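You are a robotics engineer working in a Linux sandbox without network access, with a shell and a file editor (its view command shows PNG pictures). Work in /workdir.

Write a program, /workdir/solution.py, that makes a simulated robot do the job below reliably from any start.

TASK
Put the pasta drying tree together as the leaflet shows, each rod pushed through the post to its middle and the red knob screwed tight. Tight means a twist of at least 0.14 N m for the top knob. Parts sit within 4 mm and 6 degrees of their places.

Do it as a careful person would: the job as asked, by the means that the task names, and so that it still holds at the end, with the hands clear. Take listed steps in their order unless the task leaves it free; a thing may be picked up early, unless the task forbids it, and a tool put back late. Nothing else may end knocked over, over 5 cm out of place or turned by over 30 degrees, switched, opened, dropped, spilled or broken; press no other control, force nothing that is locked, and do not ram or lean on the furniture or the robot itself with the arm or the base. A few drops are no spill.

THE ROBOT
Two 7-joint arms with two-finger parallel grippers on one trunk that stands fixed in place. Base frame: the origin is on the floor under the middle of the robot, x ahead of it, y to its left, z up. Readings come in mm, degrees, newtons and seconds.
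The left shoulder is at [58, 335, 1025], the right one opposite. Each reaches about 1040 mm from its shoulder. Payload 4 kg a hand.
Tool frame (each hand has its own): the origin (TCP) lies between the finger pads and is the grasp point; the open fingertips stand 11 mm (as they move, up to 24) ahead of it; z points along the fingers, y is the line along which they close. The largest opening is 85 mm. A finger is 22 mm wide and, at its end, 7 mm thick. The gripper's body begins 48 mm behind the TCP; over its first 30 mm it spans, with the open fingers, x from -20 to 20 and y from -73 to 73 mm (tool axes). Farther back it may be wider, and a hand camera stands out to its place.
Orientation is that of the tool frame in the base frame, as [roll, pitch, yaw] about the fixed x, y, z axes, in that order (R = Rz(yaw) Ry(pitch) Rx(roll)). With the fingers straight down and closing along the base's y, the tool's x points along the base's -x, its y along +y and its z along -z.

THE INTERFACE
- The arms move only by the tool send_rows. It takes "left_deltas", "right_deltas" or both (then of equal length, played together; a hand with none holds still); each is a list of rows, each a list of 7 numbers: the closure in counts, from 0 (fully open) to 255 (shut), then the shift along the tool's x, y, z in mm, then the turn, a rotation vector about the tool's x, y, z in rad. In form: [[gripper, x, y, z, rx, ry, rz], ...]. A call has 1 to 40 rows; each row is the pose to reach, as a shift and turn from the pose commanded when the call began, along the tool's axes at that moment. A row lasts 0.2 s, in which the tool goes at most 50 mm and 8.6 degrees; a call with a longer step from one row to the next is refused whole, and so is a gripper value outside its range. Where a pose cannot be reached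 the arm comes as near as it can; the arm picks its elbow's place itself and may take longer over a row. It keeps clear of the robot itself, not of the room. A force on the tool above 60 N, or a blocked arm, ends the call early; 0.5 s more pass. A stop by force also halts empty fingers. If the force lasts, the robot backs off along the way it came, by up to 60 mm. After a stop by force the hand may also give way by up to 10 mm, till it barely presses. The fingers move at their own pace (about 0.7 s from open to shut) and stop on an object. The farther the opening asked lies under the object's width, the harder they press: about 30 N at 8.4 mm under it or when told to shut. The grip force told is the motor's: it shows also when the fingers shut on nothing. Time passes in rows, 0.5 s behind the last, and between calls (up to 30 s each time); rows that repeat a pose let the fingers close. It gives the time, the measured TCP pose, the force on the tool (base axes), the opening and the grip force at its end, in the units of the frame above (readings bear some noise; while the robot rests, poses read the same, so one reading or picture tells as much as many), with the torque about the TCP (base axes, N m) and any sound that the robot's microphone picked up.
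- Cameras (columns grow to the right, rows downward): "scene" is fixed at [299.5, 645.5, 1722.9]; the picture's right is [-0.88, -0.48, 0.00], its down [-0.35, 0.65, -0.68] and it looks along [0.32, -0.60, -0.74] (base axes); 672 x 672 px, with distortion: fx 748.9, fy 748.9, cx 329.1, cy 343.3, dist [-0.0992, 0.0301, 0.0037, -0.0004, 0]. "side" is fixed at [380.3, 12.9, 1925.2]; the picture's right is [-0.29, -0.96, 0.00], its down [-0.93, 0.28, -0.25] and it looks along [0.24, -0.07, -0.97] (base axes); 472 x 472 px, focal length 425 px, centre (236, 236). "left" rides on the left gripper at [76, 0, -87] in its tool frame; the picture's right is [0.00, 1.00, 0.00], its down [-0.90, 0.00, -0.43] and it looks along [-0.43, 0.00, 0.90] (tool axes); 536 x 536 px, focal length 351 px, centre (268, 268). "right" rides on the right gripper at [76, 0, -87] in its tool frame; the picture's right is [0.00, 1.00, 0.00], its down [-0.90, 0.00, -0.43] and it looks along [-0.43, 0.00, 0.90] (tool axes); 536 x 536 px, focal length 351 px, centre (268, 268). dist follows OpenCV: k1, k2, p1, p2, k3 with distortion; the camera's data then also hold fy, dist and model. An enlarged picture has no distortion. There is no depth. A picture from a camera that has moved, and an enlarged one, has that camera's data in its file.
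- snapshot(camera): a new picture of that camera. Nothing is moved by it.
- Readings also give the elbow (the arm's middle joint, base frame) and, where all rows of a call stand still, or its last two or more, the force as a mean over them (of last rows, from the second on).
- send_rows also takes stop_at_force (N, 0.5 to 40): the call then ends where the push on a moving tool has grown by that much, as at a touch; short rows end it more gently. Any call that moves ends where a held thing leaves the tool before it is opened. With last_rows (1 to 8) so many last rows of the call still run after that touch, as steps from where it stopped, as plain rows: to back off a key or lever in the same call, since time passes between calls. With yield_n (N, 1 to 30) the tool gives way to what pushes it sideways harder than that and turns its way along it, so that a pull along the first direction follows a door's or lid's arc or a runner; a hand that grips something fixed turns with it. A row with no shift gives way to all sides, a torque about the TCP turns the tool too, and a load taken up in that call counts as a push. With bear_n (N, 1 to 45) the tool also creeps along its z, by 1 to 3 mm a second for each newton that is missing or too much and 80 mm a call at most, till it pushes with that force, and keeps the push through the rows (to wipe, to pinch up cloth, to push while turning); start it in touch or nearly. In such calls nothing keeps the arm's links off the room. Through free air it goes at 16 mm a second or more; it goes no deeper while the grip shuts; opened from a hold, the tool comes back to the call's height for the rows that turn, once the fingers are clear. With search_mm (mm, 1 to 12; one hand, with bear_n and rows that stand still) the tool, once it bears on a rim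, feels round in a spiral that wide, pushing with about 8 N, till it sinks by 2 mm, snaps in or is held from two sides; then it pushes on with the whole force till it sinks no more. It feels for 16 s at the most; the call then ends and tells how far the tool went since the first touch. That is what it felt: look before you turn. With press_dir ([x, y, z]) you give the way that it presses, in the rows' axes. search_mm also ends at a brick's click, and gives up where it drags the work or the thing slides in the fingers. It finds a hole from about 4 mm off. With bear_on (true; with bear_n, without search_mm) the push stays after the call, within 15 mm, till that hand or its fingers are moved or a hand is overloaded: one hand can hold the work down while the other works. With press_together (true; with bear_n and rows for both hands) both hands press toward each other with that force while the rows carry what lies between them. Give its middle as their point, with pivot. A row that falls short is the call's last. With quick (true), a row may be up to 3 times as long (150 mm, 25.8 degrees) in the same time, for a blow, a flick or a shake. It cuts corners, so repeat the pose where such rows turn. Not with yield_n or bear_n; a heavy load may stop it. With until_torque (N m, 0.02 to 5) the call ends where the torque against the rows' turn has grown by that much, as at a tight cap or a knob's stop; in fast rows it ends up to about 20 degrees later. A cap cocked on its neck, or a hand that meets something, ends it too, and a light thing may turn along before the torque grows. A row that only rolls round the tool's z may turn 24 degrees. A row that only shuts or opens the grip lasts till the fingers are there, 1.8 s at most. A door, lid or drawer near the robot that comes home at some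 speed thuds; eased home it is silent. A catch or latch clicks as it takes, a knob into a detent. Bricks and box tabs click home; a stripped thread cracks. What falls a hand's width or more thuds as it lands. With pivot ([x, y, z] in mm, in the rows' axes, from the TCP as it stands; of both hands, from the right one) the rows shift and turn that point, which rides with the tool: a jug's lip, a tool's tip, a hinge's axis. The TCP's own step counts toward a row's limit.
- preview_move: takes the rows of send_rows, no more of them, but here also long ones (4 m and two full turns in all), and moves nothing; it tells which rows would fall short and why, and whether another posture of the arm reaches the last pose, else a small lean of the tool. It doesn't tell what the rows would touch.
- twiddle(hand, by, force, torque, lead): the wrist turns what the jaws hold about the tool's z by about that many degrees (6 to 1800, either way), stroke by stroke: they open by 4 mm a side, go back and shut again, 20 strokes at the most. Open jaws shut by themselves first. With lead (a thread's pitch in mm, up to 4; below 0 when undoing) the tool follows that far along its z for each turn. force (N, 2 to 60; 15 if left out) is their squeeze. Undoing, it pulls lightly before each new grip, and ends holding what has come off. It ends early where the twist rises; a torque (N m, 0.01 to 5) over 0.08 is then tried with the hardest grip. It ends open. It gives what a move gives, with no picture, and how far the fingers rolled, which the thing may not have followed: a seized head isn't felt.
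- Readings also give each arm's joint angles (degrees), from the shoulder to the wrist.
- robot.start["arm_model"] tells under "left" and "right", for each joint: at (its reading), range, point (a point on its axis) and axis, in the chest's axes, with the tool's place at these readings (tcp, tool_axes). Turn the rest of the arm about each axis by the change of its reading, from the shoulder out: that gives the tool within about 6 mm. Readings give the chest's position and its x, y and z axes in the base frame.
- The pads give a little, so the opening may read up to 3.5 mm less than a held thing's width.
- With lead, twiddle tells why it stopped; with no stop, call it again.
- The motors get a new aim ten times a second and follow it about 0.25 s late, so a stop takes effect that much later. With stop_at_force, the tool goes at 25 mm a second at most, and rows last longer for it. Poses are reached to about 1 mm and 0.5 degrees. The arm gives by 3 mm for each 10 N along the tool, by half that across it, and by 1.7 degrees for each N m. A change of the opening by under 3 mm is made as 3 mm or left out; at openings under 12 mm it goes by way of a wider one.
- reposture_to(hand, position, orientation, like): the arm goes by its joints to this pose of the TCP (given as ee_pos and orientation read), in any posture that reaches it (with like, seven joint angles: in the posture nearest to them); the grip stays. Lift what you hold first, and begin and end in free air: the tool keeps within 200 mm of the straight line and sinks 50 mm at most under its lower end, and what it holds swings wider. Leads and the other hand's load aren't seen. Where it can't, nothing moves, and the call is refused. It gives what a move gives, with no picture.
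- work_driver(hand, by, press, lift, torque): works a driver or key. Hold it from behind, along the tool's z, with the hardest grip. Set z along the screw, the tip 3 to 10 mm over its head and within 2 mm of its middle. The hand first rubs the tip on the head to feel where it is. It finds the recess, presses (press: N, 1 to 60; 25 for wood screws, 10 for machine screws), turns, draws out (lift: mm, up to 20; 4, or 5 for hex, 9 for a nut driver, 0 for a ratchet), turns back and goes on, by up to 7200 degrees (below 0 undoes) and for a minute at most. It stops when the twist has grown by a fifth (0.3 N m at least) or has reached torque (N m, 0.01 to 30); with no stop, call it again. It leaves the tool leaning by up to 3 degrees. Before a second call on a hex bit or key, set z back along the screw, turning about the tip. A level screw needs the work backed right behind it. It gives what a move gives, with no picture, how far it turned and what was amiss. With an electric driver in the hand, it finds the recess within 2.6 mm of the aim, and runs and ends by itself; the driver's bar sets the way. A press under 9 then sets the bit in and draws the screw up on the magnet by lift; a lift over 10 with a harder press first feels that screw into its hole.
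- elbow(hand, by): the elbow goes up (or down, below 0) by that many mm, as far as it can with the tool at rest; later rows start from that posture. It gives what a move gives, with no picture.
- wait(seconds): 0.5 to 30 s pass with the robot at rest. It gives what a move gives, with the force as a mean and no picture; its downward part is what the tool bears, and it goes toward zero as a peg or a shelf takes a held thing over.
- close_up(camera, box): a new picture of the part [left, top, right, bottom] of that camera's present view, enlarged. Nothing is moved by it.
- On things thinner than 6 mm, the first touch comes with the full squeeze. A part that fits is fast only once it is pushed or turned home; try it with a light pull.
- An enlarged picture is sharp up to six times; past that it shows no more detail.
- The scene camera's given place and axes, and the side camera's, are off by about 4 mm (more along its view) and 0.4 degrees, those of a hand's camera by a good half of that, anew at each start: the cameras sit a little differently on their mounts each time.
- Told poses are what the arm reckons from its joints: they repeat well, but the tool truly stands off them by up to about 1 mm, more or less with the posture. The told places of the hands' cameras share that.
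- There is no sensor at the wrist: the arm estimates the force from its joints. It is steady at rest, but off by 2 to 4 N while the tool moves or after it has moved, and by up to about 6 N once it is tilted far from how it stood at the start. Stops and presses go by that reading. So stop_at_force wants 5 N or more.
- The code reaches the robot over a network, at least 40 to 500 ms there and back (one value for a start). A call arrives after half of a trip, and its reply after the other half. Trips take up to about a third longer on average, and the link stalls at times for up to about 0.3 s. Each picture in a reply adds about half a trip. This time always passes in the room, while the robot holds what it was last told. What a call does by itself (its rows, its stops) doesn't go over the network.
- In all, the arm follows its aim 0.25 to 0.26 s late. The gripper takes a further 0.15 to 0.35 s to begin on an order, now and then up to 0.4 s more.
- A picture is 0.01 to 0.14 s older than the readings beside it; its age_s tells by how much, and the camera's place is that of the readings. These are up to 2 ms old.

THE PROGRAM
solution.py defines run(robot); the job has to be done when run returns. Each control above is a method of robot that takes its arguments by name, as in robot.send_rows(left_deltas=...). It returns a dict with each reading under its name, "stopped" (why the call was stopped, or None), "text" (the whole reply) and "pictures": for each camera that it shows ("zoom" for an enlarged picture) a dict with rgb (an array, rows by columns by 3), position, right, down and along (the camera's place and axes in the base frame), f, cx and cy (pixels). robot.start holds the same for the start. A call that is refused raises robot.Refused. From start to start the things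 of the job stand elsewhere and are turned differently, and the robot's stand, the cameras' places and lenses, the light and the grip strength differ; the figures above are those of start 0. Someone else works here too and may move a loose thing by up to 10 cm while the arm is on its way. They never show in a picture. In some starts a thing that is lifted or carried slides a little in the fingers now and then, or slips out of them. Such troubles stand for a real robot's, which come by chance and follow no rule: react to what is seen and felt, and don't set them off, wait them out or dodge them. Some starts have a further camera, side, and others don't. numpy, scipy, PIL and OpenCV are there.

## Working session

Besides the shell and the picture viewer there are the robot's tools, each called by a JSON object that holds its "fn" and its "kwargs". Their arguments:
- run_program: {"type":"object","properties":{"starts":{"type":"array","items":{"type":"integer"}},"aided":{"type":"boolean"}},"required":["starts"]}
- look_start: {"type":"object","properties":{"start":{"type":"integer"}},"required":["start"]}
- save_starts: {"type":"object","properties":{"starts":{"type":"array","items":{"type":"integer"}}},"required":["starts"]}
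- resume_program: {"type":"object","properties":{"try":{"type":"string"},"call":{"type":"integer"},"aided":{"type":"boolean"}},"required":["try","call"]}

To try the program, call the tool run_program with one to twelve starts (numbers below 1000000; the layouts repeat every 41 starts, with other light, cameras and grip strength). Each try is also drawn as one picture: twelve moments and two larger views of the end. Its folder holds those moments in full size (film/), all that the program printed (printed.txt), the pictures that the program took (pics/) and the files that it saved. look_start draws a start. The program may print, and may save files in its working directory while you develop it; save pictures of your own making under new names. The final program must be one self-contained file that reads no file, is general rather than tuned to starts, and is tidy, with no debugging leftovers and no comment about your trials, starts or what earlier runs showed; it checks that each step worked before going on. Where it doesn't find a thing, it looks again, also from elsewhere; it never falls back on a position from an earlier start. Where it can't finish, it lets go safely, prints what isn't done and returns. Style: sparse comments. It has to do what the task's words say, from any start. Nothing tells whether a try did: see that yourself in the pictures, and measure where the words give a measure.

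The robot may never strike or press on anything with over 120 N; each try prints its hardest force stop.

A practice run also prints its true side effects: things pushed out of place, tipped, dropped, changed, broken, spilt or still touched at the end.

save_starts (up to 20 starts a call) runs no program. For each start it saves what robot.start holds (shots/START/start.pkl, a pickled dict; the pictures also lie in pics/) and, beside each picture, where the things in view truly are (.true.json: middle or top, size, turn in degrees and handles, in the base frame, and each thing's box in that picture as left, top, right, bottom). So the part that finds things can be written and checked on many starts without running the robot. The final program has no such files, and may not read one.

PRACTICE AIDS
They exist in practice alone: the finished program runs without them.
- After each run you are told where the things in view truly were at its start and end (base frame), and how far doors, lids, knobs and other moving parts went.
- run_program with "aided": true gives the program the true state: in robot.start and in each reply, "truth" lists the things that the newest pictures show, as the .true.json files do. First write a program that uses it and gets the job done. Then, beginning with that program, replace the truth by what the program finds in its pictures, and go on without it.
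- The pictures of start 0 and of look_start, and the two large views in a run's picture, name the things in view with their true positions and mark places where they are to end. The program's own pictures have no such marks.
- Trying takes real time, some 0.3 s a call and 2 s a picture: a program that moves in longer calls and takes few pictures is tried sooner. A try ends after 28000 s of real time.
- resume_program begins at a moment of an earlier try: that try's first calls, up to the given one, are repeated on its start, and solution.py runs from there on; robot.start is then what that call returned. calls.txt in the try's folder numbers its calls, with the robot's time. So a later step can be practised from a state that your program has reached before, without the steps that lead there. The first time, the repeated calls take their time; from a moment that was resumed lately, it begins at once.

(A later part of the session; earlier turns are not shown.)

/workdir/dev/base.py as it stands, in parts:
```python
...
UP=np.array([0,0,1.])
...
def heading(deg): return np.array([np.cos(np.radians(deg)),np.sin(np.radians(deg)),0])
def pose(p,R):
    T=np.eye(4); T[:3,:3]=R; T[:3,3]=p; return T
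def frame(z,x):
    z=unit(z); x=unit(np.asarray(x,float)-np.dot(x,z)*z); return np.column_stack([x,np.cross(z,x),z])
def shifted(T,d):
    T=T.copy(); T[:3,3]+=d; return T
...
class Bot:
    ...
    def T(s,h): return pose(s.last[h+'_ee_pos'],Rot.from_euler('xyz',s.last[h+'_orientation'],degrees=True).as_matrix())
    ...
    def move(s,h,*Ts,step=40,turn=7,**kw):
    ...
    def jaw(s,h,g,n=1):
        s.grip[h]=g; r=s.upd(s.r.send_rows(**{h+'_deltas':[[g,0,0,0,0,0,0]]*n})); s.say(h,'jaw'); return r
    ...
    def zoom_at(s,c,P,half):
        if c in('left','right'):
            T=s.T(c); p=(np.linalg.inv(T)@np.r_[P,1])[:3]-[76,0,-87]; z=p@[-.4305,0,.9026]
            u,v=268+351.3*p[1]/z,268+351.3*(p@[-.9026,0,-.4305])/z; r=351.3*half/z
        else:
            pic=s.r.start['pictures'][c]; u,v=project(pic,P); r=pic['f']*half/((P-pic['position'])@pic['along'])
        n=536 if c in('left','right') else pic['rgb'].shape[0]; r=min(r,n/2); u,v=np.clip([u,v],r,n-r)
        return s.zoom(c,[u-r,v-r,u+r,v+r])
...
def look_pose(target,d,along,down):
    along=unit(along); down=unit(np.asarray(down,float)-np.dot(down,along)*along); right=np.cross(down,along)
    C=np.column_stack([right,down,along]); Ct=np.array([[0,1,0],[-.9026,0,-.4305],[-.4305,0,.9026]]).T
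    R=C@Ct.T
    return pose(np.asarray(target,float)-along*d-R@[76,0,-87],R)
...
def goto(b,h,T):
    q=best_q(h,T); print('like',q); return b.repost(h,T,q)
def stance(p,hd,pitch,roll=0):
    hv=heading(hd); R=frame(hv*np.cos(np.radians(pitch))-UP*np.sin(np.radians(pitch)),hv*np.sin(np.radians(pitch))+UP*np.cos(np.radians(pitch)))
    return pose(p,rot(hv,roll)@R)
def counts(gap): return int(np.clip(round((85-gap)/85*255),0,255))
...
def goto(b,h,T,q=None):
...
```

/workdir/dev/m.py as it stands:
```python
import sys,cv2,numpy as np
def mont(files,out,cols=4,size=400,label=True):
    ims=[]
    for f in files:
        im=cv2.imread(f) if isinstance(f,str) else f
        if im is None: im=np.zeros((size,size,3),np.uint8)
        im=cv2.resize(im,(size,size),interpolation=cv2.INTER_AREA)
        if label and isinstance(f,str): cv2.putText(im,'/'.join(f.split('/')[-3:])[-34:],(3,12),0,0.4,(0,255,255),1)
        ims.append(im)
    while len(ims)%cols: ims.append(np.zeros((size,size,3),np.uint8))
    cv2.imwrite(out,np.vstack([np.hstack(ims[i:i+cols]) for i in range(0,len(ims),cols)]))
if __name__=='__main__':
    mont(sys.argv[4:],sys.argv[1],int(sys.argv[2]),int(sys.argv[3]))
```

{"fn": "resume_program", "kwargs": {"try": "015_start0", "call": 103, "aided": true}}

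```text
start 0: the program ran to its end; ended at 232 s after 53 calls; force stops 0; side effects: none; picture: runs/016_start0/film.png
truly, at the start (base frame, mm): marble foot middle [676.0, -66.0, 755.0], turned 89.0 degrees; drilled post middle [670.0, 135.0, 766.0], turned -97.0 degrees; drying rod middle [696.0, 336.0, 769.0], turned -97.0 degrees; drying rod middle [690.0, 292.0, 769.0], turned -97.0 degrees; drying rod middle [684.0, 247.0, 769.0], turned -97.0 degrees; drying rod middle [678.0, 202.0, 769.0], turned -97.0 degrees; drying rod middle [691.0, -425.0, 769.0], turned -90.0 degrees; drying rod middle [690.0, -380.0, 769.0], turned -90.0 degrees; drying rod middle [690.0, -335.0, 769.0], turned -90.0 degrees; drying rod middle [690.0, -290.0, 769.0], turned -90.0 degrees; top knob middle [788.0, -235.0, 770.0], turned 163.0 degrees; rod board middle [690.0, -320.0, 755.0], turned -90.0 degrees
truly, at the end (base frame, mm): marble foot middle [676.0, -66.0, 755.0], turned 89.0 degrees; drilled post middle [676.0, -66.0, 877.0], turned -91.0 degrees; drying rod middle [696.0, 336.0, 769.0], turned -97.0 degrees; drying rod middle [690.0, 292.0, 769.0], turned -97.0 degrees; drying rod middle [684.0, 247.0, 769.0], turned -97.0 degrees; drying rod middle [678.0, 202.0, 769.0], turned -97.0 degrees; drying rod middle [691.0, -425.0, 769.0], turned -90.0 degrees; drying rod middle [690.0, -380.0, 769.0], turned -90.0 degrees; drying rod middle [690.0, -335.0, 769.0], turned -90.0 degrees; drying rod middle [675.0, -67.0, 830.0], turned -1.0 degrees; top knob middle [637.0, -277.0, 767.0], turned -89.0 degrees; rod board middle [690.0, -320.0, 755.0], turned -90.0 degrees; post board middle [682.0, 232.0, 755.0], turned -97.0 degrees;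 leaflet middle [1008.0, -14.0, 873.0], turned -86.0 degrees
3,-1.9] M=[-0.08,0.03,-0.07] gap=0.0 gf=24.5 q=[26,57,17,34,14,94,-97] 
jaw r t=199.1 p=[700.4,-231.9,975.3] err= F=[-0.4,-1.0,-1.9] M=[-0.11,0.05,-0.07] gap=48.0 gf=0.1 q=[26,57,17,34,14,94,-97] 
move r t=202.2 p=[697.1,-235.4,975.6] err=[0.5,-0.2,-0.8,-0.0,0.2,0.1] F=[-1.9,-1.6,-1.2] M=[0.12,-0.39,-0.17] gap=48.0 gf=0.2 q=[-2,32,-16,84,16,37,-13] 
[('marb', [676.0, -66.0, 755.0], 89.0, 0), ('top ', [637.0, -277.0, 767.0], -89.0, 71)]
jaw r t=203.7 p=[697.5,-236.0,976.0] err= F=[-1.8,-1.4,-0.9] M=[0.13,-0.36,-0.16] gap=0.0 gf=24.0 q=[-2,32,-16,84,16,37,-13] 
move r t=206.8 p=[700.4,-231.2,975.1] err=[0.5,-0.2,-1.0,-0.0,0.2,0.0] F=[-0.4,-1.0,-1.6] M=[-0.19,-0.04,-0.24] gap=0.0 gf=24.3 q=[26,58,18,34,13,94,-97] 
jaw r t=208.2 p=[700.4,-231.6,974.8] err= F=[-0.6,-0.6,-1.6] M=[-0.27,-0.03,-0.18] gap=48.9 gf=0.1 q=[26,58,18,34,13,94,-97] 
move r t=211.5 p=[697.4,-236.3,975.9] err=[0.8,-1.1,-0.2,0.0,0.0,0.0] F=[-1.0,-0.7,0.3] M=[-0.27,0.04,-0.03] gap=48.9 gf=0.0 q=[-1,32,-15,85,16,37,-12] 
[('marb', [676.0, -66.0, 755.0], 89.0, 0), ('top ', [637.0, -277.0, 767.0], -89.0, 71)]
jaw r t=213.0 p=[697.6,-236.5,975.9] err= F=[-0.9,-1.0,0.4] M=[-0.27,0.07,-0.02] gap=0.0 gf=22.3 q=[-1,32,-15,85,16,37,-12] 
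move r t=216.1 p=[700.6,-231.7,975.6] err=[0.7,-0.7,-0.2,-0.2,0.2,-0.3] F=[-1.8,-0.9,-1.7] M=[-0.27,-0.17,0.04] gap=0.0 gf=23.1 q=[26,58,19,33,12,95,-97] 
jaw r t=217.5 p=[700.7,-232.1,975.2] err= F=[-1.5,-0.9,-0.6] M=[-0.2,-0.24,-0.11] gap=48.0 gf=0.1 q=[26,57,19,34,12,94,-97] 
move r t=220.8 p=[697.1,-236.7,975.3] err=[0.5,-1.5,-0.5,-0.0,0.1,-0.1] F=[0.4,-0.8,1.1] M=[-0.11,0.29,-0.27] gap=48.0 gf=0.1 q=[0,32,-14,85,15,37,-12] 
[('marb', [676.0, -66.0, 755.0], 89.0, 0), ('top ', [637.0, -277.0, 767.0], -89.0, 71)]
jaw r t=222.4 p=[697.1,-236.2,975.7] err= F=[0.3,-1.1,1.4] M=[-0.09,0.29,-0.2] gap=0.0 gf=23.3 q=[0,32,-14,85,15,37,-12] 
move r t=225.6 p=[700.8,-231.9,974.7] err=[0.9,-0.9,-0.8,0.1,-0.1,0.0] F=[-0.5,-1.8,-0.8] M=[-0.24,0.06,-0.27] gap=0.0 gf=23.4 q=[26,57,20,35,12,94,-97] 
jaw r t=227.2 p=[700.8,-232.2,974.2] err= F=[-0.9,-1.9,-1.2] M=[-0.25,-0.07,-0.17] gap=48.0 gf=0.1 q=[26,57,20,34,12,94,-97] 
move r t=230.3 p=[697.5,-235.6,975.2] err=[0.9,-0.4,-0.3,-0.0,0.2,0.2] F=[0.5,-0.4,0.0] M=[-0.15,0.25,-0.09] gap=48.0 gf=0.1 q=[0,32,-14,84,15,37,-11] 
[('marb', [676.0, -66.0, 755.0], 89.0, 0), ('top ', [637.0, -277.0, 767.0], -89.0, 71)]
jaw r t=232.1 p=[697.8,-236.1,975.1] err= F=[-0.1,-0.6,0.4] M=[-0.17,0.21,-0.11] gap=0.0 gf=23.2 q=[0,32,-14,84,14,37,-11]
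```

```bash
cd /workdir; head -5 runs/016_start0/printed.txt | cut -c1-220; paste <(sed -n 82,104p runs/016_start0/calls.txt) <(sed -n 82,104p runs/015_start0/calls.txt)
```

```text
move r t=141.2 p=[700.1,-231.6,977.5] err=[0.2,-0.6,-0.7,-0.2,0.1,-0.2] F=[-0.2,0.2,-1.3] M=[-0.39,-0.02,-0.23] gap=0.0 gf=24.1 q=[25,57,13,33,17,95,-98] 
jaw r t=142.8 p=[700.2,-231.9,977.5] err= F=[-0.2,0.1,-1.7] M=[-0.41,-0.02,-0.23] gap=47.6 gf=0.0 q=[25,57,13,33,17,95,-98] 
move r t=145.9 p=[697.4,-235.5,978.6] err=[0.8,-0.3,0.4,-0.1,-0.1,0.2] F=[-0.1,0.4,-0.1] M=[-0.22,-0.13,-0.26] gap=47.6 gf=0.1 q=[-4,32,-21,84,21,38,-16] 
[('marb', [676.0, -66.0, 755.0], 89.0, 0), ('top ', [637.0, -277.0, 767.0], -89.0, 71)]
jaw r t=147.5 p=[697.5,-235.6,978.3] err= F=[-0.4,0.1,-0.2] M=[-0.19,-0.08,-0.24] gap=0.0 gf=24.2 q=[-4,32,-21,84,21,38,-16] 
82 110.2 s send_rows	82 110.2 s send_rows
83 114.1 s send_rows	83 114.1 s send_rows
84 114.1 s snapshot	84 114.1 s snapshot
85 115.5 s send_rows	85 115.5 s send_rows
86 115.5 s snapshot	86 115.5 s snapshot
87 117.2 s send_rows	87 117.2 s send_rows
88 117.3 s snapshot	88 117.3 s snapshot
89 117.4 s close_up	89 117.4 s close_up
90 119.0 s send_rows	90 119.0 s send_rows
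91 121.2 s send_rows	91 123.6 s send_rows
92 123.2 s send_rows	92 125.5 s send_rows
93 126.0 s reposture_to	93 128.4 s reposture_to
94 128.8 s reposture_to	94 131.2 s reposture_to
95 130.0 s send_rows	95 132.4 s send_rows
96 130.0 s snapshot	96 132.4 s snapshot
97 130.1 s close_up	97 132.5 s close_up
98 130.4 s snapshot	98 132.8 s snapshot
99 132.6 s send_rows	99 135.0 s send_rows
100 134.0 s send_rows	100 136.3 s send_rows
101 135.3 s send_rows	101 137.7 s send_rows
102 136.7 s send_rows	102 139.1 s send_rows
103 138.1 s send_rows	103 140.4 s send_rows
104 141.2 s send_rows	104 140.5 s close_up
```

```bash
cd /workdir; cat > solution.py <<'E'
import sys,os; sys.path.insert(0,'/workdir/dev')
from base import *
def run(robot):
    b=Bot(robot,(0,counts(52)))
    C=np.array([675.6,-66.3,746]); K=np.array([788,-235,774.])
    def hold(P,hd): T=stance(P,hd,62); return shifted(T,-8*T[:3,2])
    b.move('right',shifted(b.cmd['right'],[0,-50,100]))
    G=hold(K,8)
    b.move('right',shifted(G,[-30,-50,150]),shifted(G,[0,0,40]))
    b.move('right',G,step=15); b.jaw('right',255)
    b.move('right',shifted(G,[0,0,50]),step=10)
    b.move('right',shifted(G,[-120,0,290]),hold(C+[0,0,262+24+20],65),step=25)
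    if b.last['right_finger_gap']<30: return
    b.move('left',shifted(b.cmd['left'],[-30,100,130]))
    goto(b,'left',look_pose(C+[0,0,260],290,heading(-35)-.45*UP,-UP))
    P=C+[-1,-.8,262+24-5]
    b.move('right',hold(P+[0,0,10],65),step=5)
    b.move('right',hold(P,65),step=.7,stop_at_force=6)
    def kn():
        r=b.r.snapshot(camera='scene'); print([(t['name'][:4],t['centre'],t['yaw'],t['tilt']) for t in r['truth'] if t['name'] in('top knob','marble foot')])
    for i in range(8):
        if b.last['right_finger_gap']<30: return
        dz=-i*.3
        b.move('right',*[hold(P+[0,0,dz-.3*a/-90],65+a) for a in np.linspace(0,-90,14)[1:]],turn=8)
        b.jaw('right',counts(48))
        b.move('right',*[hold(P+[0,0,dz-.3],65+a) for a in np.linspace(-90,0,14)[1:]],turn=8)
        kn()
        if i in (0,4,7): b.zoom_at('left',C+[0,0,270],40)
        b.jaw('right',255)
E
```

```text
(no output)
```

{"fn": "resume_program", "kwargs": {"try": "013_start0", "call": 81, "aided": true}}

```text
start 0: the program ran to its end; ended at 120 s after 6 calls; force stops 0; side effects: none; picture: runs/017_start0/film.png
truly, at the start (base frame, mm): marble foot middle [676.0, -66.0, 755.0], turned 89.0 degrees; drilled post middle [670.0, 135.0, 766.0], turned -97.0 degrees; drying rod middle [696.0, 336.0, 769.0], turned -97.0 degrees; drying rod middle [690.0, 292.0, 769.0], turned -97.0 degrees; drying rod middle [684.0, 247.0, 769.0], turned -97.0 degrees; drying rod middle [678.0, 202.0, 769.0], turned -97.0 degrees; drying rod middle [691.0, -425.0, 769.0], turned -90.0 degrees; drying rod middle [690.0, -380.0, 769.0], turned -90.0 degrees; drying rod middle [690.0, -335.0, 769.0], turned -90.0 degrees; drying rod middle [690.0, -290.0, 769.0], turned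 -90.0 degrees; top knob middle [788.0, -235.0, 770.0], turned 163.0 degrees; rod board middle [690.0, -320.0, 755.0], turned -90.0 degrees
truly, at the end (base frame, mm): marble foot middle [676.0, -66.0, 755.0], turned 89.0 degrees; drilled post middle [676.0, -66.0, 877.0], turned -91.0 degrees; drying rod middle [696.0, 336.0, 769.0], turned -97.0 degrees; drying rod middle [690.0, 292.0, 769.0], turned -97.0 degrees; drying rod middle [684.0, 247.0, 769.0], turned -97.0 degrees; drying rod middle [678.0, 202.0, 769.0], turned -97.0 degrees; drying rod middle [691.0, -425.0, 769.0], turned -90.0 degrees; drying rod middle [690.0, -380.0, 769.0], turned -90.0 degrees; drying rod middle [690.0, -335.0, 769.0], turned -90.0 degrees; drying rod middle [675.0, -67.0, 830.0], turned -1.0 degrees; top knob middle [629.0, -249.0, 771.0], turned -54.0 degrees; rod board middle [690.0, -320.0, 755.0], turned -90.0 degrees; leaflet middle [1008.0, -14.0, 873.0], turned -86.0 degrees; post board middle [682.0, 232.0, 755.0], turned -97.0 degrees
move r t=110.2 p=[672.2,-319.0,977.5] err=[0.6,0.2,0.5,-0.2,0.0,-0.1] F=[-0.2,0.0,0.2] M=[0.14,0.22,-0.03] gap=52.4 gf=0.1 q=[-41,73,-76,49,16,85,85] 
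move r t=114.1 p=[784.3,-235.2,820.9] err=[0.0,0.3,-0.2,-0.3,0.1,-0.0] F=[-0.3,-0.9,-1.3] M=[-0.14,-0.02,-0.26] gap=52.4 gf=0.1 q=[0,54,-15,74,25,28,-18] 
move r t=115.2 p=[784.5,-236.1,780.4] err=[0.2,-0.6,-0.7,-0.2,0.2,0.0] F=[-0.4,-1.0,-0.5] M=[-0.12,-0.12,-0.13] gap=52.4 gf=0.1 q=[0,57,-14,75,28,23,-20] 
jaw r t=117.2 p=[784.4,-236.2,780.7] err= F=[-0.6,-1.2,-0.7] M=[-0.1,-0.18,-0.1] gap=35.1 gf=29.6 q=[0,57,-14,75,28,23,-20] 
move r t=118.8 p=[784.3,-235.8,831.1] err=[0.0,-0.3,0.0,-0.2,0.1,0.0] F=[-1.3,0.4,-1.5] M=[-0.41,-0.22,-0.2] gap=35.1 gf=30.5 q=[-1,53,-17,73,27,29,-18] 
move r t=120.1 p=[748.7,-235.1,902.3] err=[74.7,-165.4,-156.8,-0.2,-0.2,-57.0] F=[-2.4,-0.4,-0.7] M=[-0.21,-0.32,-0.15] gap=0.0 gf=9.3 q=[-2,44,-19,79,25,33,-18] stopped in row 4 (right hand): the held thing left the tool; the commanded pose is now the measured one
     ['stopped in row 4 (right hand): the held thing left the tool; the commanded pose is now the measured one']
```

```bash
cd /workdir; cat > solution.py <<'E'
import sys,os; sys.path.insert(0,'/workdir/dev')
from base import *
def run(robot):
    b=Bot(robot)
    u=heading(-7.6); P0=np.array([670,135,766.])-130.3*heading(-7)+1.0*heading(83)
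    G=stance(P0+120*u+[0,0,11],-7.6,90)
    b.grip['left']=counts(58)
    goto(b,'right',stance([600,-330,980],20,60))
    goto(b,'left',shifted(G,[0,0,150]))
    b.move('left',shifted(G,[0,0,40])); b.move('left',G,step=15)
    b.jaw('left',255)
    Tg=b.T('left'); post=pose(P0,frame(u,-UP)); H=np.linalg.inv(Tg)@post
    b.move('left',shifted(G,[0,0,130]),step=30)
    C=np.array([675.7,-66.3,746])
    def at(dz): return pose(C+[0,0,dz],frame(UP,heading(-1)))@np.linalg.inv(H)
    b.move('left',at(80),step=30,turn=6)
    if b.last['left_finger_gap']<30: return
    b.move('left',at(32),step=15); b.move('left',at(-2),step=2,stop_at_force=8)
    b.jaw('left',0)
    b.move('left',shifted(b.cmd['left'],[-120,0,0]),shifted(b.cmd['left'],[-200,80,150]))
    goto(b,'left',look_pose(C+[0,0,260],290,heading(-35)-.45*UP,-UP))
    K=np.array([788,-235,774.]); b.grip['right']=counts(52)
    def hold(P,hd): T=stance(P,hd,62); return shifted(T,-8*T[:3,2])
    G=hold(K,8)
    b.move('right',shifted(G,[-30,-50,150]),shifted(G,[0,0,40]))
    b.move('right',G,step=15); b.jaw('right',255)
    b.move('right',shifted(G,[0,0,50]),step=10)
    b.move('right',shifted(G,[-120,0,290]),hold(C+[0,0,262+24+20],65),step=25)
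    if b.last['right_finger_gap']<30: return
    P=C+[-1,-.8,262+24-5]
    b.move('right',hold(P+[0,0,10],65),step=5)
    b.zoom_at('left',C+[0,0,270],40)
    b.move('right',hold(P,65),step=.7,stop_at_force=6)
    def kn():
        r=b.r.snapshot(camera='scene'); print([(t['name'][:4],t['centre'],t['yaw'],t['tilt']) for t in r['truth'] if t['name'] in('top knob','marble foot')])
    for i in range(30):
        if b.last['right_finger_gap']<30: return
        dz=-min(i*.3,8)
        b.move('right',*[hold(P+[0,0,dz-.3*a/-90],65+a) for a in np.linspace(0,-90,14)[1:]],turn=8)
        b.jaw('right',counts(48))
        b.move('right',*[hold(P+[0,0,dz-.3],65+a) for a in np.linspace(-90,0,14)[1:]],turn=8)
        kn()
        if i%6==0 or i==29: b.zoom_at('left',C+[0,0,270],40)
        if i<29: b.jaw('right',255)
E
```

```text
(no output)
```

{"fn": "run_program", "kwargs": {"starts": [41,82], "aided": true}}

```text
start 41: the program ran to its end; ended at 372 s after 179 calls; force stops 0; side effects: none; picture: runs/018_start41/film.png
truly, at the start (base frame, mm): marble foot middle [676.0, -66.0, 755.0], turned 89.0 degrees; drilled post middle [670.0, 135.0, 766.0], turned -97.0 degrees; drying rod middle [696.0, 336.0, 769.0], turned -97.0 degrees; drying rod middle [690.0, 292.0, 769.0], turned -97.0 degrees; drying rod middle [684.0, 247.0, 769.0], turned -97.0 degrees; drying rod middle [678.0, 202.0, 769.0], turned -97.0 degrees; drying rod middle [691.0, -425.0, 769.0], turned -90.0 degrees; drying rod middle [690.0, -380.0, 769.0], turned -90.0 degrees; drying rod middle [690.0, -335.0, 769.0], turned -90.0 degrees; drying rod middle [690.0, -290.0, 769.0], turned -90.0 degrees; top knob middle [788.0, -235.0, 770.0], turned 163.0 degrees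; post board middle [682.0, 232.0, 755.0], turned -97.0 degrees; rod board middle [690.0, -320.0, 755.0], turned -90.0 degrees
truly, at the end (base frame, mm): marble foot middle [675.0, -67.0, 755.0], turned 86.0 degrees; drilled post middle [675.0, -67.0, 877.0], turned -94.0 degrees; drying rod middle [696.0, 336.0, 769.0], turned -97.0 degrees; drying rod middle [690.0, 292.0, 769.0], turned -97.0 degrees; drying rod middle [684.0, 247.0, 769.0], turned -97.0 degrees; drying rod middle [678.0, 202.0, 769.0], turned -97.0 degrees; drying rod middle [691.0, -425.0, 769.0], turned -90.0 degrees; drying rod middle [690.0, -380.0, 769.0], turned -90.0 degrees; drying rod middle [690.0, -335.0, 769.0], turned -90.0 degrees; drying rod middle [690.0, -290.0, 769.0], turned -90.0 degrees; top knob middle [675.0, -67.0, 1016.0], turned -143.0 degrees; rod board middle [690.0, -320.0, 755.0], turned -90.0 degrees; leaflet middle [1008.0, -14.0, 873.0], turned -86.0 degrees; post board middle [682.0, 232.0, 755.0], turned -97.0 degrees
1,0.6] M=[0.08,0.05,0.09] gap=35.2 gf=38.5 q=[-7,44,-45,62,12,61,39] 
move r t=332.6 p=[669.6,-65.7,1025.8] err=[-1.7,-0.2,-0.2,0.1,-0.3,0.6] F=[0.0,-1.7,-0.3] M=[0.5,-0.17,0.45] gap=35.6 gf=38.4 q=[35,39,2,60,25,67,-65] 
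jaw r t=333.8 p=[669.8,-65.7,1025.9] err= F=[0.3,-2.5,-0.6] M=[0.32,-0.14,-0.01] gap=48.3 gf=0.2 q=[35,39,2,60,24,67,-66] 
move r t=337.9 p=[671.9,-70.1,1025.7] err=[-1.2,0.4,-0.3,0.1,-0.1,-0.0] F=[0.4,-1.2,-0.1] M=[0.0,-0.02,0.18] gap=48.3 gf=0.1 q=[-6,44,-44,62,12,61,39] 
[('marb', [676.0, -67.0, 755.0], 88.0, 0), ('top ', [676.0, -67.0, 1016.0], -142.0, 0)]
jaw r t=340.6 p=[671.4,-71.0,1025.6] err= F=[0.5,-0.2,0.1] M=[-0.08,-0.02,0.13] gap=35.2 gf=38.7 q=[-7,44,-44,63,11,61,39] 
move r t=344.7 p=[669.7,-65.8,1025.3] err=[-1.6,-0.3,-0.5,0.1,-0.2,0.8] F=[-0.3,0.0,-1.5] M=[0.14,-0.31,0.46] gap=35.6 gf=39.0 q=[34,39,1,60,25,67,-65] 
jaw r t=346.7 p=[670.1,-65.7,1025.2] err= F=[0.6,-2.3,0.4] M=[0.23,-0.21,0.09] gap=48.3 gf=0.1 q=[34,39,1,60,25,67,-66] 
move r t=350.0 p=[672.1,-70.7,1026.2] err=[-1.0,-0.2,0.4,-0.0,-0.1,0.3] F=[1.9,-2.8,-1.7] M=[0.36,-0.05,0.3] gap=48.3 gf=0.1 q=[-6,44,-43,62,11,61,40] 
[('marb', [675.0, -67.0, 755.0], 87.0, 0), ('top ', [675.0, -67.0, 1016.0], -142.0, 0)]
jaw r t=352.2 p=[672.1,-70.9,1025.8] err= F=[2.5,-2.7,-1.8] M=[0.36,0.03,0.34] gap=35.6 gf=38.3 q=[-6,44,-43,62,11,61,40] 
move r t=355.5 p=[669.9,-65.4,1025.4] err=[-1.4,0.1,-0.4,-0.1,-0.2,0.9] F=[0.3,-3.8,-0.2] M=[0.4,-0.22,0.67] gap=35.6 gf=38.8 q=[35,39,2,60,25,67,-65] 
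jaw r t=356.8 p=[669.7,-65.9,1025.4] err= F=[-0.4,-1.4,1.8] M=[0.27,-0.23,0.15] gap=48.3 gf=0.0 q=[35,40,2,60,25,67,-66] 
move r t=360.1 p=[671.8,-70.9,1026.8] err=[-1.3,-0.4,1.0,-0.0,-0.0,-0.0] F=[3.0,-3.7,-1.2] M=[0.45,0.2,0.29] gap=48.3 gf=0.1 q=[-7,44,-44,62,12,61,39] 
[('marb', [675.0, -67.0, 755.0], 87.0, 0), ('top ', [675.0, -67.0, 1016.0], -143.0, 0)]
jaw r t=361.9 p=[671.8,-71.1,1025.5] err= F=[2.2,-3.5,-1.2] M=[0.43,0.09,0.24] gap=35.6 gf=39.0 q=[-7,44,-44,62,12,61,39] 
move r t=365.9 p=[669.9,-66.1,1025.5] err=[-1.4,-0.6,-0.3,0.4,-0.1,0.7] F=[-1.1,-1.3,-0.2] M=[0.35,-0.31,0.52] gap=35.6 gf=38.3 q=[35,39,2,60,24,66,-65] 
jaw r t=368.0 p=[669.9,-66.3,1025.7] err= F=[0.3,-3.0,-1.1] M=[0.3,-0.32,0.09] gap=48.3 gf=0.0 q=[35,40,2,60,24,67,-65] 
move r t=371.2 p=[671.1,-71.3,1025.3] err=[-2.0,-0.8,-0.5,-0.2,-0.1,0.2] F=[1.4,-2.3,-0.4] M=[0.22,-0.08,0.28] gap=48.3 gf=0.2 q=[-6,44,-43,63,11,61,39] 
[('marb', [675.0, -67.0, 755.0], 86.0, 0), ('top ', [675.0, -67.0, 1016.0], -143.0, 0)]

start 82: the program ran to its end; ended at 359 s after 179 calls; force stops 0; side effects: none; picture: runs/018_start82/film.png
truly, at the start (base frame, mm): marble foot middle [676.0, -66.0, 755.0], turned 89.0 degrees; drilled post middle [670.0, 135.0, 766.0], turned -97.0 degrees; drying rod middle [696.0, 336.0, 769.0], turned -97.0 degrees; drying rod middle [690.0, 292.0, 769.0], turned -97.0 degrees; drying rod middle [684.0, 247.0, 769.0], turned -97.0 degrees; drying rod middle [678.0, 202.0, 769.0], turned -97.0 degrees; drying rod middle [691.0, -425.0, 769.0], turned -90.0 degrees; drying rod middle [690.0, -380.0, 769.0], turned -90.0 degrees; drying rod middle [690.0, -335.0, 769.0], turned -90.0 degrees; drying rod middle [690.0, -290.0, 769.0], turned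 -90.0 degrees; top knob middle [788.0, -235.0, 770.0], turned 163.0 degrees; post board middle [682.0, 232.0, 755.0], turned -97.0 degrees; rod board middle [690.0, -320.0, 755.0], turned -90.0 degrees
truly, at the end (base frame, mm): marble foot middle [676.0, -67.0, 755.0], turned 85.0 degrees; drilled post middle [676.0, -67.0, 877.0], turned -96.0 degrees; drying rod middle [696.0, 336.0, 769.0], turned -97.0 degrees; drying rod middle [690.0, 292.0, 769.0], turned -97.0 degrees; drying rod middle [684.0, 247.0, 769.0], turned -97.0 degrees; drying rod middle [678.0, 202.0, 769.0], turned -97.0 degrees; drying rod middle [691.0, -425.0, 769.0], turned -90.0 degrees; drying rod middle [690.0, -380.0, 769.0], turned -90.0 degrees; drying rod middle [690.0, -335.0, 769.0], turned -90.0 degrees; drying rod middle [690.0, -290.0, 769.0], turned -90.0 degrees; top knob middle [676.0, -67.0, 1016.0], turned -145.0 degrees; rod board middle [690.0, -320.0, 755.0], turned -90.0 degrees; leaflet middle [1008.0, -14.0, 873.0], turned -86.0 degrees; post board middle [682.0, 232.0, 755.0], turned -97.0 degrees
0.1,-0.5,1.9] M=[-0.05,-0.28,0.22] gap=35.7 gf=34.3 q=[-7,45,-45,62,13,62,38] 
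move r t=322.0 p=[670.1,-65.7,1026.0] err=[-1.2,-0.2,0.0,0.2,0.0,0.8] F=[-0.5,1.7,0.8] M=[-0.09,-0.43,0.64] gap=35.7 gf=34.9 q=[34,39,-1,60,26,67,-66] 
jaw r t=323.2 p=[670.3,-65.8,1026.1] err= F=[0.4,1.2,1.9] M=[-0.17,-0.28,0.09] gap=48.6 gf=0.1 q=[34,40,0,59,26,68,-66] 
move r t=326.4 p=[671.5,-71.4,1026.3] err=[-1.6,-0.9,0.3,-0.2,-0.1,0.0] F=[0.0,1.0,0.1] M=[-0.11,-0.13,0.14] gap=48.6 gf=0.0 q=[-7,44,-46,62,14,61,38] 
[('marb', [676.0, -67.0, 755.0], 88.0, 0), ('top ', [676.0, -67.0, 1016.0], -142.0, 0)]
jaw r t=328.2 p=[671.6,-71.2,1026.3] err= F=[0.2,1.1,0.5] M=[-0.13,-0.11,0.16] gap=35.7 gf=34.6 q=[-7,44,-46,62,13,61,38] 
move r t=332.2 p=[670.0,-66.0,1025.6] err=[-1.3,-0.5,-0.2,0.3,-0.0,0.9] F=[0.7,1.1,1.2] M=[0.29,0.1,0.53] gap=35.7 gf=35.2 q=[34,39,0,60,25,67,-65] 
jaw r t=333.5 p=[669.8,-66.8,1025.4] err= F=[0.5,0.0,0.8] M=[0.07,-0.03,0.03] gap=48.6 gf=0.1 q=[34,40,1,60,25,68,-66] 
move r t=336.8 p=[670.9,-71.3,1025.6] err=[-2.2,-0.8,-0.2,-0.0,-0.1,0.2] F=[0.8,-0.5,0.6] M=[0.08,-0.16,0.13] gap=48.6 gf=0.0 q=[-7,44,-45,63,13,61,39] 
[('marb', [676.0, -67.0, 755.0], 87.0, 0), ('top ', [676.0, -67.0, 1016.0], -142.0, 0)]
jaw r t=339.1 p=[671.2,-70.7,1025.7] err= F=[0.9,-0.7,1.0] M=[-0.01,-0.35,0.09] gap=35.7 gf=34.7 q=[-7,44,-45,63,13,61,38] 
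move r t=342.4 p=[669.9,-64.9,1025.3] err=[-1.4,0.6,-0.5,-0.0,-0.2,0.7] F=[0.4,0.3,0.8] M=[0.12,-0.17,0.57] gap=35.7 gf=34.4 q=[34,39,0,60,26,67,-66] 
jaw r t=343.6 p=[669.8,-65.7,1025.5] err= F=[-0.1,0.2,0.3] M=[-0.03,-0.18,0.11] gap=48.6 gf=0.0 q=[34,40,0,60,26,68,-66] 
move r t=346.8 p=[671.5,-70.8,1025.5] err=[-1.6,-0.3,-0.3,-0.1,-0.2,-0.2] F=[0.2,0.4,1.0] M=[0.05,-0.07,-0.02] gap=48.6 gf=0.0 q=[-7,44,-44,63,12,61,39] 
[('marb', [676.0, -67.0, 755.0], 87.0, 0), ('top ', [676.0, -67.0, 1016.0], -143.0, 0)]
jaw r t=348.9 p=[671.6,-70.8,1025.1] err= F=[-0.3,0.4,0.8] M=[-0.06,-0.08,-0.05] gap=35.7 gf=34.7 q=[-7,44,-44,62,12,61,39] 
move r t=353.1 p=[669.6,-66.1,1026.1] err=[-1.7,-0.6,0.3,0.4,-0.1,1.0] F=[1.3,1.6,0.9] M=[0.27,-0.25,0.48] gap=35.7 gf=34.8 q=[34,39,0,60,25,67,-65] 
jaw r t=355.0 p=[669.6,-65.7,1026.2] err= F=[-0.2,0.3,1.3] M=[0.17,-0.23,-0.07] gap=48.6 gf=0.0 q=[34,39,1,60,25,67,-66] 
move r t=358.2 p=[671.4,-70.8,1026.1] err=[-1.7,-0.3,0.3,-0.1,0.1,-0.1] F=[0.4,0.1,0.6] M=[0.21,-0.36,0.12] gap=48.6 gf=0.1 q=[-7,44,-45,62,12,61,38] 
[('marb', [676.0, -67.0, 755.0], 85.0, 0), ('top ', [676.0, -67.0, 1016.0], -145.0, 0)]
```

```bash
cd /workdir; for s in 41 82; do python3 - <<E
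import re
L=open('runs/018_start$s/printed.txt').read().split('\n')
for i,l in enumerate(L):
    if l.startswith('[('):
        g=lambda l:re.search(r'M=\[.*?,.*?,(.*?)\]',l).group(1)
        e=re.search(r'err=\[(.*?)\]',L[i-3]).group(1).split(',')
        print(l[9:].replace(' ','').replace('.0',''),'Mz',g(L[i-3]),g(L[i-2]),'yawerr',e[5],'zerr',e[2],re.search(r'gap=\S+ gf=\S+',L[i-3]).group(0)) if i<150 else 0
E
done; python3 dev/m.py pics/a.png 7 230 $(ls runs/018_start41/pics/*zoom.png)
```

```text
[676,-66,755],89,0),('top',[676,-67,1023],130,0)] Mz 0.21 0.26 yawerr -0.1 zerr 1.0 gap=35.2 gf=38.9
[676,-66,755],89,0),('top',[676,-66,1023],40,0)] Mz 0.17 0.16 yawerr -0.3 zerr 0.6 gap=35.2 gf=38.9
[676,-66,755],89,0),('top',[676,-66,1023],-49,0)] Mz 0.03 -0.01 yawerr -0.1 zerr 0.0 gap=35.2 gf=38.8
[676,-66,755],89,0),('top',[676,-66,1022],-139,0)] Mz 0.02 0.03 yawerr -0.0 zerr 0.1 gap=35.2 gf=38.6
[676,-66,755],89,0),('top',[676,-66,1022],131,0)] Mz 0.03 0.0 yawerr -0.2 zerr 0.5 gap=35.2 gf=38.7
[676,-66,755],89,0),('top',[676,-66,1022],41,0)] Mz 0.13 0.03 yawerr -0.0 zerr 0.6 gap=35.2 gf=38.4
[676,-66,755],89,0),('top',[676,-66,1021],-49,0)] Mz 0.09 0.04 yawerr 0.1 zerr 0.4 gap=35.2 gf=38.5
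[676,-66,755],89,0),('top',[676,-66,1021],-139,0)] Mz 0.02 0.01 yawerr -0.0 zerr 0.6 gap=35.2 gf=38.6
[676,-66,755],89,0),('top',[676,-66,1021],132,0)] Mz 0.1 0.09 yawerr 0.0 zerr 0.2 gap=35.2 gf=38.7
[676,-66,755],89,0),('top',[676,-66,1020],42,0)] Mz 0.12 0.04 yawerr 0.1 zerr 0.0 gap=35.2 gf=38.8
[676,-66,755],89,0),('top',[676,-66,1020],-48,0)] Mz 0.08 0.07 yawerr -0.1 zerr 0.1 gap=35.2 gf=38.6
[676,-66,755],89,0),('top',[676,-66,1020],-138,0)] Mz 0.07 0.01 yawerr 0.1 zerr 0.6 gap=35.2 gf=38.7
[676,-66,755],89,0),('top',[676,-66,1020],133,0)] Mz 0.03 0.1 yawerr -0.0 zerr 0.2 gap=35.2 gf=38.2
[676,-66,755],89,0),('top',[676,-66,1019],43,0)] Mz 0.14 0.01 yawerr -0.0 zerr -0.1 gap=35.2 gf=38.3
[676,-66,755],89,0),('top',[676,-66,1019],-47,0)] Mz 0.03 -0.04 yawerr 0.2 zerr 0.0 gap=35.2 gf=39.0
[676,-66,755],89,0),('top',[676,-66,1019],-137,0)] Mz 0.07 0.08 yawerr 0.1 zerr -0.1 gap=35.2 gf=38.6
[676,-66,755],89,0),('top',[676,-66,1018],134,0)] Mz 0.02 0.04 yawerr -0.1 zerr 0.5 gap=35.2 gf=38.4
[676,-66,755],89,0),('top',[676,-66,1018],44,0)] Mz 0.12 0.04 yawerr -0.1 zerr -0.6 gap=35.2 gf=38.6
[676,-66,755],89,0),('top',[676,-66,1018],-46,0)] Mz 0.04 -0.08 yawerr -0.2 zerr 0.5 gap=35.2 gf=38.5
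[676,-66,755],89,0),('top',[676,-66,1017],-135,0)] Mz 0.27 0.15 yawerr 0.1 zerr 0.3 gap=34.7 gf=37.6
[676,-66,755],89,0),('top',[676,-66,1017],136,0)] Mz 0.24 0.11 yawerr 0.1 zerr 0.1 gap=34.7 gf=38.4
[676,-66,755],89,0),('top',[676,-66,1017],47,0)] Mz 0.13 0.04 yawerr 0.2 zerr 0.3 gap=34.7 gf=38.6
[676,-66,755],89,0),('top',[676,-66,1016],-43,0)] Mz 0.17 0.07 yawerr 0.0 zerr -0.2 gap=34.7 gf=38.2
[676,-66,755],89,0),('top',[676,-66,1016],-132,0)] Mz 0.43 0.21 yawerr 0.4 zerr 0.5 gap=34.7 gf=38.9
[676,-66,755],89,0),('top',[676,-66,1023],130,0)] Mz 0.13 0.11 yawerr 0.1 zerr 1.0 gap=35.3 gf=34.5
[676,-66,755],89,0),('top',[676,-66,1023],41,0)] Mz 0.05 0.16 yawerr -0.0 zerr 0.3 gap=35.3 gf=35.0
[676,-66,755],89,0),('top',[676,-66,1023],-49,0)] Mz 0.15 0.13 yawerr -0.0 zerr -0.1 gap=35.3 gf=34.7
[676,-66,755],89,0),('top',[676,-66,1022],-139,0)] Mz 0.18 0.15 yawerr -0.1 zerr 0.0 gap=35.3 gf=35.3
[676,-66,755],89,0),('top',[676,-66,1022],131,0)] Mz 0.15 0.17 yawerr -0.1 zerr 0.4 gap=35.3 gf=34.6
[676,-66,755],89,0),('top',[676,-66,1022],41,0)] Mz 0.18 0.19 yawerr -0.1 zerr 0.4 gap=35.3 gf=34.7
[676,-66,755],89,0),('top',[676,-66,1021],-49,0)] Mz 0.09 0.03 yawerr 0.1 zerr 0.0 gap=35.3 gf=34.7
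[676,-66,755],89,0),('top',[676,-66,1021],-139,0)] Mz 0.13 0.06 yawerr 0.0 zerr 0.2 gap=35.3 gf=34.5
[676,-66,755],89,0),('top',[676,-66,1021],131,0)] Mz 0.25 0.23 yawerr -0.1 zerr 0.0 gap=35.3 gf=34.6
[676,-66,755],89,0),('top',[676,-66,1020],42,0)] Mz 0.1 0.09 yawerr 0.0 zerr -0.1 gap=35.3 gf=34.5
[676,-66,755],89,0),('top',[676,-66,1020],-48,0)] Mz 0.0 -0.05 yawerr -0.0 zerr 0.4 gap=35.3 gf=34.9
[676,-66,755],89,0),('top',[676,-66,1020],-138,0)] Mz -0.1 -0.1 yawerr 0.1 zerr 0.2 gap=35.3 gf=35.0
[676,-66,755],89,0),('top',[676,-66,1020],133,0)] Mz 0.13 0.2 yawerr -0.0 zerr -0.2 gap=35.3 gf=35.0
[676,-66,755],89,0),('top',[676,-66,1019],43,0)] Mz 0.34 0.26 yawerr -0.0 zerr 0.0 gap=35.3 gf=35.3
[676,-66,755],89,0),('top',[676,-66,1019],-47,0)] Mz 0.15 0.12 yawerr -0.2 zerr 0.2 gap=35.3 gf=35.4
[676,-66,755],89,0),('top',[676,-66,1019],-136,0)] Mz 0.22 0.22 yawerr 0.2 zerr 0.3 gap=35.3 gf=34.6
[676,-66,755],89,0),('top',[676,-66,1018],134,0)] Mz 0.13 0.01 yawerr -0.0 zerr -0.2 gap=35.3 gf=34.8
[676,-66,755],89,0),('top',[676,-66,1018],44,0)] Mz 0.1 0.03 yawerr 0.1 zerr -0.5 gap=35.3 gf=34.8
[676,-66,755],89,0),('top',[676,-66,1018],-45,0)] Mz -0.08 -0.07 yawerr -0.1 zerr -0.4 gap=35.0 gf=35.2
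[676,-66,755],89,0),('top',[676,-66,1017],-135,0)] Mz 0.02 -0.03 yawerr 0.2 zerr 0.4 gap=35.0 gf=35.0
[676,-66,755],89,0),('top',[676,-66,1017],135,0)] Mz 0.1 0.1 yawerr 0.1 zerr 0.1 gap=35.0 gf=34.3
[676,-66,755],89,0),('top',[676,-66,1017],46,0)] Mz 0.09 0.12 yawerr 0.2 zerr 0.1 gap=35.0 gf=34.6
[676,-66,755],89,0),('top',[676,-66,1016],-44,0)] Mz 0.2 0.24 yawerr 0.1 zerr 0.0 gap=35.0 gf=34.7
[676,-66,755],89,0),('top',[676,-66,1016],-133,0)] Mz 0.33 0.13 yawerr 0.3 zerr -0.2 gap=35.0 gf=34.9
```

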